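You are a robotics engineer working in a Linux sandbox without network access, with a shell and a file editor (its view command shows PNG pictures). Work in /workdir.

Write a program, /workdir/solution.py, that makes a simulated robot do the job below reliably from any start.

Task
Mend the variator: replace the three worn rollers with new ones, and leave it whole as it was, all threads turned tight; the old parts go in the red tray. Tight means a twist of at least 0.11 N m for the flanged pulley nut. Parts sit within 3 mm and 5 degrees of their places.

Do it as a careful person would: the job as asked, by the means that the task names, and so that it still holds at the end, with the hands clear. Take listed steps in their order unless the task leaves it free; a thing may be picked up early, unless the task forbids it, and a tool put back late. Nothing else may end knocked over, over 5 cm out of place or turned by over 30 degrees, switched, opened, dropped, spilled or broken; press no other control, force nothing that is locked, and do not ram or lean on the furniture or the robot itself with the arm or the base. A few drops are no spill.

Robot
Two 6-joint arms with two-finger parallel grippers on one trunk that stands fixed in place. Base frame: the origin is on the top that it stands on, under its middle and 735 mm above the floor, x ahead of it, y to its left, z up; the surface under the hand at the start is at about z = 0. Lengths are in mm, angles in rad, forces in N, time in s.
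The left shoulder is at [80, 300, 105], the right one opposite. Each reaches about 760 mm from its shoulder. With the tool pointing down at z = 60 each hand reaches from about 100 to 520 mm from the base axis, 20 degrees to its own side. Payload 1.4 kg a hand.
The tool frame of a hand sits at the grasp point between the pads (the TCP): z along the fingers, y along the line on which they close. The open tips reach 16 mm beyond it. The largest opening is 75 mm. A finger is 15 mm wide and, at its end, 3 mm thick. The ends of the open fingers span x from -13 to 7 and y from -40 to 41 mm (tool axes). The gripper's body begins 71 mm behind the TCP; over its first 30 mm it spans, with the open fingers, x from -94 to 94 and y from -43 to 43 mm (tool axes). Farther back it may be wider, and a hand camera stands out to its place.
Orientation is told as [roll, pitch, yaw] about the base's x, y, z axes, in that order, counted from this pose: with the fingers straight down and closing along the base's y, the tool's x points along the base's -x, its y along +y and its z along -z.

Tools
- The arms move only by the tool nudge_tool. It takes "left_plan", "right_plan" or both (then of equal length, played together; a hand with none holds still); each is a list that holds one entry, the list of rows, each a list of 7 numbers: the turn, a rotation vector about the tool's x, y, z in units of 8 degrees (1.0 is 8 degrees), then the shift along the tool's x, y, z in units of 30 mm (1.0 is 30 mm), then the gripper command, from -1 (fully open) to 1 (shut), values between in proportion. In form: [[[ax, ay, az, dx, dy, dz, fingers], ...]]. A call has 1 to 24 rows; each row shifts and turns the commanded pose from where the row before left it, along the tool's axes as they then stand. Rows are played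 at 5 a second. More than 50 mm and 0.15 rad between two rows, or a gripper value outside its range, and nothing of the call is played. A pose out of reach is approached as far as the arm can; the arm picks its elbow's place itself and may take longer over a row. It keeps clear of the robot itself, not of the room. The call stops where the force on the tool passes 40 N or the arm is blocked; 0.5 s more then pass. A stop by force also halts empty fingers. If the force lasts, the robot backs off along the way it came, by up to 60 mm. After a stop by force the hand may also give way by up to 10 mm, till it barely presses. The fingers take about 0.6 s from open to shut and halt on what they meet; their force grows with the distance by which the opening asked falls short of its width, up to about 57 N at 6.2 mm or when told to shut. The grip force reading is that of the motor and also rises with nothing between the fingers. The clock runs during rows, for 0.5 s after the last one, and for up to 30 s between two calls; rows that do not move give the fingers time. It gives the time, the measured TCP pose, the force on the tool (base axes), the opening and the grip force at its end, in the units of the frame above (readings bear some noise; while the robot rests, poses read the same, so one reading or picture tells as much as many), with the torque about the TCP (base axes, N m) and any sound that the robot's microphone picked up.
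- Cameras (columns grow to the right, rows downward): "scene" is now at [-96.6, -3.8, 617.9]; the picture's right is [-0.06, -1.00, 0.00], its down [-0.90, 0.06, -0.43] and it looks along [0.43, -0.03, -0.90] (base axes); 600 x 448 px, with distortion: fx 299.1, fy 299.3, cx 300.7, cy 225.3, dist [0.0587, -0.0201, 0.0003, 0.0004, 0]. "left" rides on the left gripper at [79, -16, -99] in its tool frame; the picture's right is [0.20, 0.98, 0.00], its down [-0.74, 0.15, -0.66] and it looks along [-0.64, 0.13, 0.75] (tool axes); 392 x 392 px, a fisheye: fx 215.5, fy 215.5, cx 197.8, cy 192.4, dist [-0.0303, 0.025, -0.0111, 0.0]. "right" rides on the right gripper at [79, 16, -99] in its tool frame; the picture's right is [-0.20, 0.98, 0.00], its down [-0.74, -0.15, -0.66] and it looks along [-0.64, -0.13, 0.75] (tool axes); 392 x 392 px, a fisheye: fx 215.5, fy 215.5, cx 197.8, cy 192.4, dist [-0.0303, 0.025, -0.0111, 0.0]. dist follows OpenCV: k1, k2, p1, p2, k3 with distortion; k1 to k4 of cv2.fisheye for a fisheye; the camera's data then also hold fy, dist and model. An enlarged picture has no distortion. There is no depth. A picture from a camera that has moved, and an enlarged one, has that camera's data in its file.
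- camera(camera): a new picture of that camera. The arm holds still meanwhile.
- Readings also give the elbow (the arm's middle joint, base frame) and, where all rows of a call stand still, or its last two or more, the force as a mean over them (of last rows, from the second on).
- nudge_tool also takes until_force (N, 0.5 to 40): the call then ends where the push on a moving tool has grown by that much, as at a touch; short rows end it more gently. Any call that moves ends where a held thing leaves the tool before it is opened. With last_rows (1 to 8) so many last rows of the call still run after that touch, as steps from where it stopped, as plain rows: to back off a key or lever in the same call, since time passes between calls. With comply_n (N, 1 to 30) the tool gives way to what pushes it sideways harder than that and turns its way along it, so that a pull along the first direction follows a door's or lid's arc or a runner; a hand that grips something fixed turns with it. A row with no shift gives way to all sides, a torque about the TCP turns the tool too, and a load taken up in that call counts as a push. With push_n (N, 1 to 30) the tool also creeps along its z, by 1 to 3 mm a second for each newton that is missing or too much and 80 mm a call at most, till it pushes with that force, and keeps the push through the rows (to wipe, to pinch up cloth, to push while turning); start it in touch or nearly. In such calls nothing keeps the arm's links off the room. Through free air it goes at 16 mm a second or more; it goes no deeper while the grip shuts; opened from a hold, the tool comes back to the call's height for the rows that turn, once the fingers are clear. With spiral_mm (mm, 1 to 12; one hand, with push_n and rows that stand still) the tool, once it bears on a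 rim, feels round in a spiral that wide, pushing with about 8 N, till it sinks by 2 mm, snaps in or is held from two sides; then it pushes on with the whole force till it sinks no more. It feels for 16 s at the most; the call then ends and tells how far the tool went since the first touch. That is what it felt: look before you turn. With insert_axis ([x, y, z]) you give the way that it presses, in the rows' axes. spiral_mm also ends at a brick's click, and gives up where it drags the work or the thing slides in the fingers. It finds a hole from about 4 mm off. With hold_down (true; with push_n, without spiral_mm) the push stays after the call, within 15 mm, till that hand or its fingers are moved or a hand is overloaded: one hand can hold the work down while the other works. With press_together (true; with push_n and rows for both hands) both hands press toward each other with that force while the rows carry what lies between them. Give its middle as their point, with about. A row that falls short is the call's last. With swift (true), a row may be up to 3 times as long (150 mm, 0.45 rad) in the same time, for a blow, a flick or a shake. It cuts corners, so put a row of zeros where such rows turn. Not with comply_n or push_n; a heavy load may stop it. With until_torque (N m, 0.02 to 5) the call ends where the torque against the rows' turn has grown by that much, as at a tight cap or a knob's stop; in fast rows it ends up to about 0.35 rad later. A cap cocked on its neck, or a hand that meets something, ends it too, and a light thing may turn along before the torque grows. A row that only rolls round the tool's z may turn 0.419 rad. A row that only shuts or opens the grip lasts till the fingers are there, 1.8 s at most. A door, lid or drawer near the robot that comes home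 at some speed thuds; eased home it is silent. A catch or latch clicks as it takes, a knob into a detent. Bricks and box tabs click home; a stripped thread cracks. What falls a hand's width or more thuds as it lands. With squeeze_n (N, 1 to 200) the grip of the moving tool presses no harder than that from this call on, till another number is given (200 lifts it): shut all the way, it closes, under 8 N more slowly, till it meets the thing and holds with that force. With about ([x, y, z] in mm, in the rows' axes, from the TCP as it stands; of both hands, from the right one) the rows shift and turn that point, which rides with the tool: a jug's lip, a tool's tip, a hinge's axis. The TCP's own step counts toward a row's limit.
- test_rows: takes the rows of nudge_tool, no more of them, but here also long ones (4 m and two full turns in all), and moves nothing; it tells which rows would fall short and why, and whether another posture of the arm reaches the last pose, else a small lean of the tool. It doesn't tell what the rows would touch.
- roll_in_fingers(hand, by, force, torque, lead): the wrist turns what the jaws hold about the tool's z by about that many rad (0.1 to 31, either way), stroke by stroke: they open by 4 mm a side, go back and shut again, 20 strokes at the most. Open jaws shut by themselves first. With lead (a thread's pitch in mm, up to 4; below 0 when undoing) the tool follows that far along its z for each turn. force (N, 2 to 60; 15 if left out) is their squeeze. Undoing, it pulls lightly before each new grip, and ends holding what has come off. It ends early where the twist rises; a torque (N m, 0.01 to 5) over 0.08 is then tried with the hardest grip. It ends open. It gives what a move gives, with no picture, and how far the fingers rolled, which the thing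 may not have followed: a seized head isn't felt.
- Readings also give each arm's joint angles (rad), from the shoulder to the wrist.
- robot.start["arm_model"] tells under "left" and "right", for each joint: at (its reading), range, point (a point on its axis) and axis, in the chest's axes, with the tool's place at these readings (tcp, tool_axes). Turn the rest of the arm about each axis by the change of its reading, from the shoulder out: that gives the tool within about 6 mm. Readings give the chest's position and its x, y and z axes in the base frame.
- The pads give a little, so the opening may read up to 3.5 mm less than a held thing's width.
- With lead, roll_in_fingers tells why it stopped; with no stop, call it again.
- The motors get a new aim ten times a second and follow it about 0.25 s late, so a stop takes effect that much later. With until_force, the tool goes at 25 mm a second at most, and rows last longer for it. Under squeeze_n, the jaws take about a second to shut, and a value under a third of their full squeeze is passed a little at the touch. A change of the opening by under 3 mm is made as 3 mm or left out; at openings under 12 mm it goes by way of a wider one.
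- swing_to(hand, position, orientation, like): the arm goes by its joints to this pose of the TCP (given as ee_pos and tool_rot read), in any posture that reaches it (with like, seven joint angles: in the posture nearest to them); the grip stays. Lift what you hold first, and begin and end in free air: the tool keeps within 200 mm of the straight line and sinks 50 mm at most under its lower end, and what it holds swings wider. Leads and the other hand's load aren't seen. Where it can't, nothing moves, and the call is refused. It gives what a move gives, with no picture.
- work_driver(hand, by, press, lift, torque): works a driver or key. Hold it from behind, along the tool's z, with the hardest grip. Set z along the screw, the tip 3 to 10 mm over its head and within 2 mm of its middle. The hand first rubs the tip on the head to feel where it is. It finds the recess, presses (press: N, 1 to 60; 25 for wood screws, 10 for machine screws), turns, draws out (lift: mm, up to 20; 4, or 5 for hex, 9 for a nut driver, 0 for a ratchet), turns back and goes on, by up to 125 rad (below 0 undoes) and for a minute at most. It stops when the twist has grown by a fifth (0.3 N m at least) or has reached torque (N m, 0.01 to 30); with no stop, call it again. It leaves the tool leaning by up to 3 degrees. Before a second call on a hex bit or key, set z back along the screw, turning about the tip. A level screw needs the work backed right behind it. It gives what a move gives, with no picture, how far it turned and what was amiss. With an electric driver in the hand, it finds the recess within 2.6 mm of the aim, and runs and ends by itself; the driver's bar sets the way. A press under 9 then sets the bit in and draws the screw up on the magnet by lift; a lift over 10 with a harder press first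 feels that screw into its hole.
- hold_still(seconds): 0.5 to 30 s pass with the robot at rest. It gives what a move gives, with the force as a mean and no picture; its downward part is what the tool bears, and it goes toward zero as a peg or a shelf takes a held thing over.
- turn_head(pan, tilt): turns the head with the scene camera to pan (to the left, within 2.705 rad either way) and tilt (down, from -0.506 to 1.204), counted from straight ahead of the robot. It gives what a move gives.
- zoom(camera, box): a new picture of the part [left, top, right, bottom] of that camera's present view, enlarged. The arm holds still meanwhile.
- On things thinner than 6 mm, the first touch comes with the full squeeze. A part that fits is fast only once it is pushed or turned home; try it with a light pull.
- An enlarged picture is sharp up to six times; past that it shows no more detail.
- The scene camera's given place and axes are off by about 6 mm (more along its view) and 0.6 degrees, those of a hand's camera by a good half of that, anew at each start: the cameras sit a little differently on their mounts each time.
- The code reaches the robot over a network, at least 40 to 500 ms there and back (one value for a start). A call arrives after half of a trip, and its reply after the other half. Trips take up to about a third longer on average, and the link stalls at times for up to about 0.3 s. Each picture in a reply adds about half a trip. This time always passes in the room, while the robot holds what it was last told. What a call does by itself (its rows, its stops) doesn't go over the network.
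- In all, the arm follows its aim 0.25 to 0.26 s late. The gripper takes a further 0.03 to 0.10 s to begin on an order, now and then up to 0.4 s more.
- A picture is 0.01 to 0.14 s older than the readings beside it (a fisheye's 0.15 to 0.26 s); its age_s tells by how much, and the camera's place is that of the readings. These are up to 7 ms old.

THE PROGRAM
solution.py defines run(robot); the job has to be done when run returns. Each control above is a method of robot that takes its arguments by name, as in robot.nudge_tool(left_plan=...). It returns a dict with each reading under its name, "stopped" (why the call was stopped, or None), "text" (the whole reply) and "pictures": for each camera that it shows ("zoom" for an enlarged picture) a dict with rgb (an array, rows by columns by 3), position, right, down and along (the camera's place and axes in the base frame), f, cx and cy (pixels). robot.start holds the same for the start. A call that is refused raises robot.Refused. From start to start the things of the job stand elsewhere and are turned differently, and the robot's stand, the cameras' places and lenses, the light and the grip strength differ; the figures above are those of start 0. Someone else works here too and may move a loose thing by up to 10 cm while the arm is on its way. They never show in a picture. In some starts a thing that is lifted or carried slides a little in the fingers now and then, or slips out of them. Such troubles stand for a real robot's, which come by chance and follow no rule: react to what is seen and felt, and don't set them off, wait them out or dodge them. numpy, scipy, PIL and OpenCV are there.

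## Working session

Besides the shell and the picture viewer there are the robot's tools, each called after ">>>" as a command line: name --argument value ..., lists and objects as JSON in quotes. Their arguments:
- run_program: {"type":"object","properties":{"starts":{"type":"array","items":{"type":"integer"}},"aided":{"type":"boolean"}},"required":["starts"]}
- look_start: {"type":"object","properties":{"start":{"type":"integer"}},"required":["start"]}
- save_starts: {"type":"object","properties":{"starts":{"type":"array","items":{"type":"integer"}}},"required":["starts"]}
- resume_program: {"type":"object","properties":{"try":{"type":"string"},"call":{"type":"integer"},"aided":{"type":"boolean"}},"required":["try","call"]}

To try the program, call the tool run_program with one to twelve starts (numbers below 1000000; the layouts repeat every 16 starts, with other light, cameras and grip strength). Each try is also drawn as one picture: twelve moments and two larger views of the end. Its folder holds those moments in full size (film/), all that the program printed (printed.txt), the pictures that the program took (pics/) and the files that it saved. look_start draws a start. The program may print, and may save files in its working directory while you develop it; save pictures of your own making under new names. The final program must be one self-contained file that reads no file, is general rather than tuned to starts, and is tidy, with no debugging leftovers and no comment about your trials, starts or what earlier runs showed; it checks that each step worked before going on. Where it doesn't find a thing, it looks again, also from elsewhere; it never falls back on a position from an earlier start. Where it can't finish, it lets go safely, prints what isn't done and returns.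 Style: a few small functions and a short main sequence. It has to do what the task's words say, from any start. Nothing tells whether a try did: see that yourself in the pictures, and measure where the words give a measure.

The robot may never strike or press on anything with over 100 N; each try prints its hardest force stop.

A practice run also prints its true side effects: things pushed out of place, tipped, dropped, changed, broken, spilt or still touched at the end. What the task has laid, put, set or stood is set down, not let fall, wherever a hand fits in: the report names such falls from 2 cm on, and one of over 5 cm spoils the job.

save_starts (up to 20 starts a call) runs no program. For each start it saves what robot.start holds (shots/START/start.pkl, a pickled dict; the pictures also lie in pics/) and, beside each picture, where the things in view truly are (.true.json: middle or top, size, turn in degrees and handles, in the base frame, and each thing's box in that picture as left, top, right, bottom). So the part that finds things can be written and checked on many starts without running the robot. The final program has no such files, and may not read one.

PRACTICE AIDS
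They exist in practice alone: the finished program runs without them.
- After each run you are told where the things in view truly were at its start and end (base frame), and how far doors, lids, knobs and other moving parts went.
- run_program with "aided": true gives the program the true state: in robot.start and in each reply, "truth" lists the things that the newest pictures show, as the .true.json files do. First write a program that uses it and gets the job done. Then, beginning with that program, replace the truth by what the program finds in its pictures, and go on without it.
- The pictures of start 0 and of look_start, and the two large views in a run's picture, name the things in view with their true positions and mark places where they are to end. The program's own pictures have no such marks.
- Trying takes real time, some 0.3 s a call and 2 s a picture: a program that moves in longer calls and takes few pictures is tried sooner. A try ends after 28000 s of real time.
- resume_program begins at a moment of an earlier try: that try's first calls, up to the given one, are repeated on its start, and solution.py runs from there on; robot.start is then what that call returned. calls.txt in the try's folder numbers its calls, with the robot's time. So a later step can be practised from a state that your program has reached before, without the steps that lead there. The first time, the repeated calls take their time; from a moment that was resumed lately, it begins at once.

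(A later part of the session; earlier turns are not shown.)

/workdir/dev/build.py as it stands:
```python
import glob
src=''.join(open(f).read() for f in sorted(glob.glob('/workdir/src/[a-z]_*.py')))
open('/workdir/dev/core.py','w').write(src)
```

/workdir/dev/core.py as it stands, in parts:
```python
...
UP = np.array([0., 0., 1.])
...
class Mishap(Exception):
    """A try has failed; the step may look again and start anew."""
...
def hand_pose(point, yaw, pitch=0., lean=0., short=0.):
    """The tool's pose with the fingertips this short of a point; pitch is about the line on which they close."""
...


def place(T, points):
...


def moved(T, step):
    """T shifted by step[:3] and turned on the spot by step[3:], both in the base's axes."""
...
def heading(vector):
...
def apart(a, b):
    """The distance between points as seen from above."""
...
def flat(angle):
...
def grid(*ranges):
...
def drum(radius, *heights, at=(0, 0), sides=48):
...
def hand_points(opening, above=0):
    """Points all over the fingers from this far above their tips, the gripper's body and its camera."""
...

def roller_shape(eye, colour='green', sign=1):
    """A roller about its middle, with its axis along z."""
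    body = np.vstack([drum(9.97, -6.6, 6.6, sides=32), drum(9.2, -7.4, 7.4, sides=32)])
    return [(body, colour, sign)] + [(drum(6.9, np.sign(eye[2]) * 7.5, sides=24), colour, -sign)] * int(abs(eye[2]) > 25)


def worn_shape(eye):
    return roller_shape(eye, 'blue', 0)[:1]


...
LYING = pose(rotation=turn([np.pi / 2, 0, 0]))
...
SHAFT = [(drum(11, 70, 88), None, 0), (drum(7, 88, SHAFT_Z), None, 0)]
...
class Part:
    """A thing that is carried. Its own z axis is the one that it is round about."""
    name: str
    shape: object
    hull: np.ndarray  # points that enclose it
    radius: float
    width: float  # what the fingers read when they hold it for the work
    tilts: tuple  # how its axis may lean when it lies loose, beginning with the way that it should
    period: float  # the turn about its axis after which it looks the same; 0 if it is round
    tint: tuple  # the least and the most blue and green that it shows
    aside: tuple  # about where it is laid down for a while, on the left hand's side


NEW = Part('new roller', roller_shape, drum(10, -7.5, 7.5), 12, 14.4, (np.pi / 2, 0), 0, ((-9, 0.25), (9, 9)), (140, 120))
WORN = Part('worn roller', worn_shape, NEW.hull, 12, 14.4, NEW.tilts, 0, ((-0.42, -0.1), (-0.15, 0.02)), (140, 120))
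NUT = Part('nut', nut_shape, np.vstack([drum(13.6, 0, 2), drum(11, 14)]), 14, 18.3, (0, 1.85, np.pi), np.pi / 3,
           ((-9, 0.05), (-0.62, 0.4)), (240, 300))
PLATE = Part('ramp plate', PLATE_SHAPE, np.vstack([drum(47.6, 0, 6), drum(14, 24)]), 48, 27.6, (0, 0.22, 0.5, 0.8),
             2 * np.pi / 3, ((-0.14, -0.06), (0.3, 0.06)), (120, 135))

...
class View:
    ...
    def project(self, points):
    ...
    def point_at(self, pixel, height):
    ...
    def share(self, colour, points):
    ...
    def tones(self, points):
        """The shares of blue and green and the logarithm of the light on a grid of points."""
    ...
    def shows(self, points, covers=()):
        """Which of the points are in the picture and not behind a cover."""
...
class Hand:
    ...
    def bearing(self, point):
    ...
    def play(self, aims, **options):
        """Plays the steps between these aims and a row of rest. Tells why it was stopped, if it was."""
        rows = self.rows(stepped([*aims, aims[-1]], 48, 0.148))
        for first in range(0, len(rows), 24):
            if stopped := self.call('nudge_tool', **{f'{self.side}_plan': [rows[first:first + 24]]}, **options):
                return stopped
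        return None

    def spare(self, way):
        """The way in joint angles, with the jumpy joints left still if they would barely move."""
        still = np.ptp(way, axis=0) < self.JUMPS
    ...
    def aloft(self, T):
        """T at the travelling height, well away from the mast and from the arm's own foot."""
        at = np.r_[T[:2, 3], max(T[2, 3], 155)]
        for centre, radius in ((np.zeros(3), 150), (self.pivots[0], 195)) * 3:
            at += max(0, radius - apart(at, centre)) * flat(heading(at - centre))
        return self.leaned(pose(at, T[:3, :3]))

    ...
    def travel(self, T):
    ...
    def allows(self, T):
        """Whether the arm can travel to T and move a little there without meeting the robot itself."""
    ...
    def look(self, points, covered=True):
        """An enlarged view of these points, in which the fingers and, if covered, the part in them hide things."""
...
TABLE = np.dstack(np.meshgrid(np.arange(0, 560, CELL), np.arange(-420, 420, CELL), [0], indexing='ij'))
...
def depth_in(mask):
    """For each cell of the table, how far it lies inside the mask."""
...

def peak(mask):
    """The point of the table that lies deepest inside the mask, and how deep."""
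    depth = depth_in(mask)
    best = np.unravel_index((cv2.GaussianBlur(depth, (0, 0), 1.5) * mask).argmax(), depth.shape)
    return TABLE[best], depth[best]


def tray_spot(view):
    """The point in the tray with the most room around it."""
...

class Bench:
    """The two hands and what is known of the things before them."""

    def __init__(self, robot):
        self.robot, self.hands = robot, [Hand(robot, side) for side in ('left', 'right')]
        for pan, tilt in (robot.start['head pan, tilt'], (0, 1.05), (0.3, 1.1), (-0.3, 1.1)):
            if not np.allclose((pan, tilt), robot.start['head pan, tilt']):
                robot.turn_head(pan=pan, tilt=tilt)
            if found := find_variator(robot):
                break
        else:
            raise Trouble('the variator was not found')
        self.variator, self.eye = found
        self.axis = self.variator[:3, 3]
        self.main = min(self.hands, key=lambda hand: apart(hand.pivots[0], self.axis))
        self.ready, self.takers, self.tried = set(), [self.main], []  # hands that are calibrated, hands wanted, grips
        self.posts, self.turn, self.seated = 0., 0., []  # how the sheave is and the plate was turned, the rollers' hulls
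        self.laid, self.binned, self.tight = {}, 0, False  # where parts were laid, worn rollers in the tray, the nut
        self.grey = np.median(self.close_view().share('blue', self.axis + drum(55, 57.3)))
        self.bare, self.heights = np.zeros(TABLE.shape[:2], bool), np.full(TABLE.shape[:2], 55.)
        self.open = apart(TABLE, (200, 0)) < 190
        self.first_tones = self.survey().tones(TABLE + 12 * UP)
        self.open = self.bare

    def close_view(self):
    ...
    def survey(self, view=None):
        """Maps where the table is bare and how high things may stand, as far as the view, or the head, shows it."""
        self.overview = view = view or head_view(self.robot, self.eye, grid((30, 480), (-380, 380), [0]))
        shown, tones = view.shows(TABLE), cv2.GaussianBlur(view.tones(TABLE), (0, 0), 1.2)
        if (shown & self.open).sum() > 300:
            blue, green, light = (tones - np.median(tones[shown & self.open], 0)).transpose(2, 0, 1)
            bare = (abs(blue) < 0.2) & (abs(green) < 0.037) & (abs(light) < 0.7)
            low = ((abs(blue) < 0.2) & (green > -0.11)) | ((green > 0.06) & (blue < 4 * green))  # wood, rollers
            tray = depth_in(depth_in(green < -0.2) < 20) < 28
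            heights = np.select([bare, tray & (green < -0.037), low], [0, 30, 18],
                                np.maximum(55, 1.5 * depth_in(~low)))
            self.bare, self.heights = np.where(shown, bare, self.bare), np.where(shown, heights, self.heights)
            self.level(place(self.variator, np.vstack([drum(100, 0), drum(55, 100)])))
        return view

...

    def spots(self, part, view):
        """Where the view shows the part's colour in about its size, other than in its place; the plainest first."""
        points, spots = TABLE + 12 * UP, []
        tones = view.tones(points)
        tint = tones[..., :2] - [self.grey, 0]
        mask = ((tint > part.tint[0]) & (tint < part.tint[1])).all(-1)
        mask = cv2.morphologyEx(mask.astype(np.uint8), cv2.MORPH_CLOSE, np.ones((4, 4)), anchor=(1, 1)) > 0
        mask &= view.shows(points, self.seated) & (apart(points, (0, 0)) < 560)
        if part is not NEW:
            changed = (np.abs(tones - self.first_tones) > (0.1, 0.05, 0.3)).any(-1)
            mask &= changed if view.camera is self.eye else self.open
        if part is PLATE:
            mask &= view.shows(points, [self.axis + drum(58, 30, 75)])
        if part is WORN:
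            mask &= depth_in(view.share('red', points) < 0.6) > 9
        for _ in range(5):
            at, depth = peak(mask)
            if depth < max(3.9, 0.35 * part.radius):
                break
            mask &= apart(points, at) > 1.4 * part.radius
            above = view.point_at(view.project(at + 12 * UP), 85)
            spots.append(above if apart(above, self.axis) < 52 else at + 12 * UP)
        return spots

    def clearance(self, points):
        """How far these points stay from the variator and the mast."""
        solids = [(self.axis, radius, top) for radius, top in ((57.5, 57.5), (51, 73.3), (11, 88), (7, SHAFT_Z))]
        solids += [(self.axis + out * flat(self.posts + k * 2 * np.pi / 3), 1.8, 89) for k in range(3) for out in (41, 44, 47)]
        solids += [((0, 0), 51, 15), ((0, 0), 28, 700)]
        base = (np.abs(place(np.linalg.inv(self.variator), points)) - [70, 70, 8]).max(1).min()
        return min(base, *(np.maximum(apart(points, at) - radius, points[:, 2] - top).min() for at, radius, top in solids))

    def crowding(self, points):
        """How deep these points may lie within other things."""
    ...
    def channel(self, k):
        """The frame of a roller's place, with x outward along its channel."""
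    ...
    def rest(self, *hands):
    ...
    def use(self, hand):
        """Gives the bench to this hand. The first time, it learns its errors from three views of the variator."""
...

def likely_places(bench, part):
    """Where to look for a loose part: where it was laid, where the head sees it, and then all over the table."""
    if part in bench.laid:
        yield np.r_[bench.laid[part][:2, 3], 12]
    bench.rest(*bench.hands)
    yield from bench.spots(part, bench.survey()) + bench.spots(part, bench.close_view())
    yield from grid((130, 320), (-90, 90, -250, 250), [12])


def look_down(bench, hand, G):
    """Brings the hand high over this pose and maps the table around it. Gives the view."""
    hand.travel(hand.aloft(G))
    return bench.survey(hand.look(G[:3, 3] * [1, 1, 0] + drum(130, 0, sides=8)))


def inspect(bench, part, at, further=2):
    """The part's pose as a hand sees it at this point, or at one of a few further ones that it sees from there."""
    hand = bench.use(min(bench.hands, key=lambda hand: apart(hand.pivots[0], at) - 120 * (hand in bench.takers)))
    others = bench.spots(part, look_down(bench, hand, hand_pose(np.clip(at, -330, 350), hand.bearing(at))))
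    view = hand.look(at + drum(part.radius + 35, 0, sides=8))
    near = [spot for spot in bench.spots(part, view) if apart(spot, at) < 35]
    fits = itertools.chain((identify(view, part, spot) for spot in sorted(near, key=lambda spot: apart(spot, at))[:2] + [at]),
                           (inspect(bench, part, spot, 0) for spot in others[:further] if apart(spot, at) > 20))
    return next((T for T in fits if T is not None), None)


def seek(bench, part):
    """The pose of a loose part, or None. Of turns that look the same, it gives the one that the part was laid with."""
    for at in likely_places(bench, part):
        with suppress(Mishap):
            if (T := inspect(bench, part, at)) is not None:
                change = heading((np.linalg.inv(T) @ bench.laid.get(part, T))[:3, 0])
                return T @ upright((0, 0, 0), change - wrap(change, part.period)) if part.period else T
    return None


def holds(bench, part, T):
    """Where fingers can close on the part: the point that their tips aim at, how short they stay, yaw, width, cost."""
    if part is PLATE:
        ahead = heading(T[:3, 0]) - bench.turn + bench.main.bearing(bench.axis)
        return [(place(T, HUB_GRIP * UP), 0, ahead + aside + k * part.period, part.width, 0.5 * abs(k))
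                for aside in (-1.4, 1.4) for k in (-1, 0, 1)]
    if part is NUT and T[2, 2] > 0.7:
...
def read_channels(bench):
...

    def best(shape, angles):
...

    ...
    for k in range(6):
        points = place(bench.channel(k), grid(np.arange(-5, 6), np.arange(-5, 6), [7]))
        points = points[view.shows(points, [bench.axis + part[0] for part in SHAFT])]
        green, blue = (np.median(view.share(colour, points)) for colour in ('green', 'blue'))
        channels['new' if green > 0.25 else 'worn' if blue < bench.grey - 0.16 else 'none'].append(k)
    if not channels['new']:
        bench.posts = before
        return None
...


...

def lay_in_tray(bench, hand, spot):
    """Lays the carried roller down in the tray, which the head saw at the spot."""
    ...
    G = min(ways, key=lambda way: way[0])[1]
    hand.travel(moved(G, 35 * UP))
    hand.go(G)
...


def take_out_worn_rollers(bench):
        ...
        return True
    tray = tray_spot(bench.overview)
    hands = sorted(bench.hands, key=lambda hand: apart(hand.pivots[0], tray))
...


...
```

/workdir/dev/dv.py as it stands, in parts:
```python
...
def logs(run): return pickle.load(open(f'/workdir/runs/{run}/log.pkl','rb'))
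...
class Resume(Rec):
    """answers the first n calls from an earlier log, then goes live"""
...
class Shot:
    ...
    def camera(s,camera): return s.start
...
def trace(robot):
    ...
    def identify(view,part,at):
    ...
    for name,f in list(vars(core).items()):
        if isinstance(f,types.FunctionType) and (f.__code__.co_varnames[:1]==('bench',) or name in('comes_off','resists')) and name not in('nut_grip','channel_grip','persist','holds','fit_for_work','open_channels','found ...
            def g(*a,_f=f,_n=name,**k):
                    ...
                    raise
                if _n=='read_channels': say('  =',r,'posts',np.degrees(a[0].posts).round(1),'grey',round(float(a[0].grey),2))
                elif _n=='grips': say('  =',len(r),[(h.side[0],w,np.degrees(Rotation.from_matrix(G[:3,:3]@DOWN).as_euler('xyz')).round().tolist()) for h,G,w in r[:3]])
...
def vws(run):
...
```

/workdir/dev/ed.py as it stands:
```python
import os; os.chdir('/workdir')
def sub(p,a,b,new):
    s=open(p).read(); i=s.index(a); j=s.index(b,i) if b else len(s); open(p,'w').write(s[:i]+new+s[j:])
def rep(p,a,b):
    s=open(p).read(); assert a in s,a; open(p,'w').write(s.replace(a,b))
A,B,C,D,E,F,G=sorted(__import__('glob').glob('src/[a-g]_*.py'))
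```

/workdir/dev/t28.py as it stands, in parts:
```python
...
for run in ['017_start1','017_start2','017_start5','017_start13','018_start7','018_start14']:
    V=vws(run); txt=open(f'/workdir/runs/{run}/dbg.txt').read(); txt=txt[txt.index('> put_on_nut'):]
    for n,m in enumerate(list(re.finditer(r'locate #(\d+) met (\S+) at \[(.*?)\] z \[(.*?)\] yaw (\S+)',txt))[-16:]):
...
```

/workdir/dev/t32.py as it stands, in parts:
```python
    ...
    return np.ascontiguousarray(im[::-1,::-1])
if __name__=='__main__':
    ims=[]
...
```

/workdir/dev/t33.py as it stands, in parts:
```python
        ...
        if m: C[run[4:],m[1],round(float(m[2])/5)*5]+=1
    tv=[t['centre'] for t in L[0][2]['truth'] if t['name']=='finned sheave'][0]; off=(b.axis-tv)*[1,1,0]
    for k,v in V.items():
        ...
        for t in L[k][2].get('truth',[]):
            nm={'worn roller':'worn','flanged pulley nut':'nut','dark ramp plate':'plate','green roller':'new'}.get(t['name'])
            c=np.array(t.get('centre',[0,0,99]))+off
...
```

```bash
cd /workdir; python3 - <<'EOF'
import sys; sys.path.insert(0,'/workdir/dev')
from ed import *
rep(B,"""    return roller_shape(eye, 'blue', 0)[:1]""","""    return [(0.96 * roller_shape(eye)[0][0], 'blue', 0)]""")
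sub(B,"def roller_shape","def worn_shape",'''def roller_shape(eye):
    """A new roller about its middle, with its axis along z."""
    body = np.vstack([drum(9.97, -6.6, 6.6, sides=32), drum(9.2, -7.4, 7.4, sides=32)])
    return [(body, 'green', 1)] + [(drum(6.9, np.sign(eye[2]) * 7.5, sides=24), 'green', -1)] * int(abs(eye[2]) > 25)


''')
rep(B,"the least and the most blue and green that it shows","the least and the most blue and green that it shows, beyond the table's")
rep(B,"((-9, 0.25), (9, 9))","((-9, 0.28), (9, 9))")
rep(B,"((-0.42, -0.1), (-0.15, 0.02))","((0.11, -0.05), (0.36, 0.06))")
rep(B,"((-9, 0.05), (-0.62, 0.4))","((-9, 0.09), (-0.03, 0.42))")
rep(B,"((-0.14, -0.06), (0.3, 0.06))","((0.38, -0.03), (0.8, 0.1))")
rep(C,"""                return stopped
        return None
""","""                return stopped
            if 'would meet' in self.reply['text']:
                raise Mishap(f'the {self.side} arm came too near the robot itself')
        return None
""")
rep(C,"""            at += max(0, radius - apart(at, centre)) * flat(heading(at - centre))
""","""            at[0] = max(at[0], 95)
            at += max(0, radius - apart(at, centre)) * flat(heading(at - centre))
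""")
sub(D,"def peak(mask)","class Bench",'''def peaks(mask, least, gap):
    """Up to five points of the table that lie deepest inside the mask, at least so deep and so far apart."""
    depth = depth_in(mask)
    depth, points = cv2.GaussianBlur(depth, (0, 0), 1.5) * (depth >= least), []
    while depth.max() > 0 and len(points) < 5:
        points.append(TABLE[np.unravel_index(depth.argmax(), depth.shape)])
        depth *= apart(TABLE, points[-1]) > gap
    return points


def tray_spots(view):
    """Points in the tray with room for a roller, the roomiest first."""
    points = TABLE + 14 * UP
    spots = peaks(view.shows(points) & (view.share('red', points) > 0.6), 18, 18)
    if not spots:
        raise Mishap('the tray was not seen')
    return spots


''')
rep(D,"        self.grey = np.median(self.close_view().share('blue', self.axis + drum(55, 57.3)))\n","")
rep(D,"""            blue, green, light = (tones - np.median(tones[shown & self.open], 0)).transpose(2, 0, 1)
""","""            self.wood = np.median(tones[shown & self.open], 0)
            blue, green, light = (tones - self.wood).transpose(2, 0, 1)
""")
sub(D,"    def spots(self","    def clearance",'''    def spots(self, part, view, region=True):
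        """Where the view shows the part's colour in about its size, other than in its place; the plainest first."""
        points = TABLE + 12 * UP
        tint = (view.tones(points) - self.wood)[..., :2]
        mask = ((tint > part.tint[0]) & (tint < part.tint[1])).all(-1)
        mask = cv2.morphologyEx(mask.astype(np.uint8), cv2.MORPH_CLOSE, np.ones((5, 5))) > 0
        mask &= view.shows(points, self.seated) & (apart(points, (0, 0)) < 560) & (region | (part is NEW))
        if part is PLATE:
            mask &= view.shows(points, [self.axis + drum(58, 30, 75)])
        if part is WORN:
            mask &= depth_in(view.share('red', points) < 0.6) > 9
        spots = [at + 12 * UP for at in peaks(mask, max(3.9, 0.35 * part.radius), 1.4 * part.radius)]
        raised = [view.point_at(view.project(at), 85) for at in spots]
        return [at for at in spots if apart(at, self.axis) > 58] + [at for at in raised if apart(at, self.axis) < 52]

    def changes(self, view):
        """Where the head's view differs from its first one."""
        return (np.abs(view.tones(TABLE + 12 * UP) - self.first_tones) > (0.1, 0.05, 0.3)).any(-1)

''')
sub(E,"def likely_places","def seek(bench",'''def look_down(bench, hand, G):
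    """Brings the hand high over this pose and maps the table around it. Gives the view."""
    hand.travel(hand.aloft(G))
    return bench.survey(hand.look(G[:3, 3] * [1, 1, 0] + drum(130, 0, sides=8)))


def visit(bench, at):
    """Has the nearer hand look down on this point. Gives the hand and its view."""
    hand = bench.use(min(bench.hands, key=lambda hand: apart(hand.pivots[0], at) - 120 * (hand in bench.takers)))
    return hand, look_down(bench, hand, hand_pose(np.clip(at, -330, 350), hand.bearing(at)))


def likely_places(bench, part):
    """Where a loose part may be: where it was laid, where the head sees it, and where the hands do on a tour."""
    if part in bench.laid:
        yield np.r_[bench.laid[part][:2, 3], 12]
    for _ in range(2):
        bench.rest(*bench.hands)
        view = bench.survey()
        yield from bench.spots(part, view, bench.changes(view))
    for at in ((130, -100), (240, -290), (340, -110), (340, 100), (240, 290), (130, 100)):
        yield from bench.spots(part, visit(bench, np.r_[at, 0.])[1], depth_in(bench.open) > 10)[:2]


def inspect(bench, part, at):
    """The part's pose as a hand sees it at about this point, or None."""
    view = visit(bench, at)[0].look(at + drum(part.radius + 35, 0, sides=8))
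    near = sorted((spot for spot in bench.spots(part, view) if apart(spot, at) < 35), key=lambda spot: apart(spot, at))
    fits = (identify(view, part, spot) for spot in [*near[:2], at])
    return next((T for T in fits if T is not None), None)


''')
sub(F,"def lay_in_tray","    hand.travel(moved(G, 35 * UP))",'''def lay_in_tray(bench, hand, tray):
    """Lays the carried roller down in the tray, which the head saw at this point."""
    upper, ways = hand_points(32, 25), []
    for rank, spot in enumerate(tray_spots(look_down(bench, hand, hand_pose(tray, hand.bearing(tray))))):
        for pitch, angle in grid(np.arange(-0.6, 0.45, 0.1), (0, 0.7, -0.7, 1.4, -1.4)):
            G = hand_pose(spot + 15 * UP, hand.bearing(spot) + angle, pitch, short=2)
            cramped = max(0, 165 - apart(place(G, -60 * UP), hand.pivots[0])) / 30 + bench.crowding(place(G, upper)) / 10
            ways.append((cramped + abs(pitch) + 0.1 * abs(angle) + 0.1 * rank, G))
    for _, G in sorted(ways, key=lambda way: way[0]):
        if bench.clearance(place(G, upper)) > 9 and hand.allows(G):
            break
    else:
        raise Mishap('the tray is out of reach')
''')
rep(F,"tray_spot(bench.overview)","tray_spots(bench.overview)[0]")
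rep(F,"""        points = points[view.shows(points, [bench.axis + part[0] for part in SHAFT])]
        green, blue = (np.median(view.share(colour, points)) for colour in ('green', 'blue'))
        channels['new' if green > 0.25 else 'worn' if blue < bench.grey - 0.16 else 'none'].append(k)
""","""        shown = view.shows(points, [bench.axis + part[0] for part in SHAFT])
        green, blue = (np.median(view.share(colour, points[shown | ~shown.any()])) for colour in ('green', 'blue'))
        channels['new' if green > 0.25 else 'worn' if blue < bench.wood[0] + 0.37 else 'none'].append(k)
""")
rep('dev/dv.py',"'grey',round(float(a[0].grey),2)","'wood',a[0].wood")
rep('dev/dv.py',"'likely_places',","'likely_places','visit',")
EOF
python3 dev/build.py; cd dev; cat > t34.py <<'EOF'
# spots + identify on recorded views against truth
from dv import *
import glob,collections,sys,time
def bench_of(run):
    r=Resume(None,run,10**6); 
    if run<'022': del r.old[4]
    return Bench(r)
P={'worn roller':WORN,'flanged pulley nut':NUT,'dark ramp plate':PLATE,'green roller':NEW}
if __name__=='__main__':
  R=collections.defaultdict(lambda:[0,0,0,0])
  for run in sorted(glob.glob('/workdir/runs/021*')):
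    run=run.split('/')[-1]; L=logs(run); b=bench_of(run); V=vws(run)
    tv=[t['centre'] for t in L[0][2]['truth'] if t['name']=='finned sheave'][0]; off=(b.axis-tv)*[1,1,0]
    txt=open(f'/workdir/runs/{run}/dbg.txt').read()
    import re
    seat={int(m[1])+1:(eval(m[2]),np.radians(float(m[3]))) for m in re.finditer(r'> read_channels #(\d+)\n  = (\{.*\}) posts (\S+)',txt)}
    for k,v in V.items():
        head=v.rgb.shape[1]==600
        nxt=seat.get(k+1) or seat.get(k)
        if nxt: b.posts=nxt[1]; b.seated=[place(b.channel(j)@LYING,1.3*NEW.hull) for j in nxt[0]['new']+nxt[0]['worn']]
        if k<6 or (head and v.f>900) or (not head and (v.camera[2,3]<235 or v.f>420 or apart(v.camera[:3,3],b.axis)<110)): continue
        b.survey(v)
        for nm,part in P.items():
            tr=[np.array(t['centre'])+off for t in L[k][2]['truth'] if t['name']==nm and 'centre' in t and t['centre'][2]<21 and not(part is WORN and t['centre'][2]>13)]
            tr=[c for c in tr if v.shows(c+drum(10,0)).all()]
            s=b.spots(part,v,b.changes(v) if head else depth_in(b.open)>10); r=R[part.name,'head' if head else 'hand']
            r[0]+=1; r[1]+=len(tr); hit=sum(any(apart(p,c)<8+part.radius/2 for p in s) for c in tr); r[2]+=hit
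            if hit<len(tr) and head: print('miss',run,k,nm,[c.round() for c in tr],[p.round() for p in s])
            r[3]+=sum(all(apart(p,c)>1.5*part.radius for c in tr) for p in s)
  for k,v in sorted(R.items()): print(k,'views, present, hit, false',v)
EOF
python3 t34.py | tail -n 24 | cut -c1-200
```

```text
('new roller', 'hand') views, present, hit, false [83, 60, 56, 9]
('new roller', 'head') views, present, hit, false [110, 208, 208, 0]
('nut', 'hand') views, present, hit, false [83, 28, 24, 5]
('nut', 'head') views, present, hit, false [110, 94, 94, 0]
('ramp plate', 'hand') views, present, hit, false [83, 31, 31, 7]
('ramp plate', 'head') views, present, hit, false [110, 72, 72, 0]
('worn roller', 'hand') views, present, hit, false [83, 3, 2, 138]
('worn roller', 'head') views, present, hit, false [110, 2, 2, 101]
```

```bash
cd /workdir && ls dev src runs | head -150 && wc -l dev/core.py
```

```text
dev:
__pycache__
base.py
build.py
core.py
devsol.py
dv.py
ed.py
fit.py
kin.py
loc.py
mont.py
rp.py
src_v1
sv.py
t1.py
t10.py
t11.py
t12.py
t13.py
t14.py
t15.py
t16.py
t17.py
t18.py
t19.py
t2.py
t20.py
t21.py
t22.py
t23.py
t24.py
t25.py
t26.py
t27.py
t28.py
t29.py
t3.py
t30.py
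t31.py
t32.py
t33.py
t34.py
t4.py
t5.py
t6.py
t7.py
t8.py
t9.py
v1_solution.py
v2a.py
views.py
vis.py

runs:
002_start1
003_start0
004_start0
005_start0
006_start0
006_start2
007_start0
008_start0
009_start0
010_start9
011_start9
012_start1
013_start1
014_start1
015_start1
015_start2
016_start2
016_start5
017_start1
017_start13
017_start2
017_start5
018_start0
018_start12
018_start14
018_start3
018_start7
018_start9
019_start2
020_start0
020_start12
020_start4
020_start9
021_start10
021_start11
021_start15
021_start25
021_start6
021_start8

src:
a_geom.py
b_vision.py
c_hand.py
d_scene.py
e_carry.py
f_job.py
g_main.py
1380 dev/core.py
```

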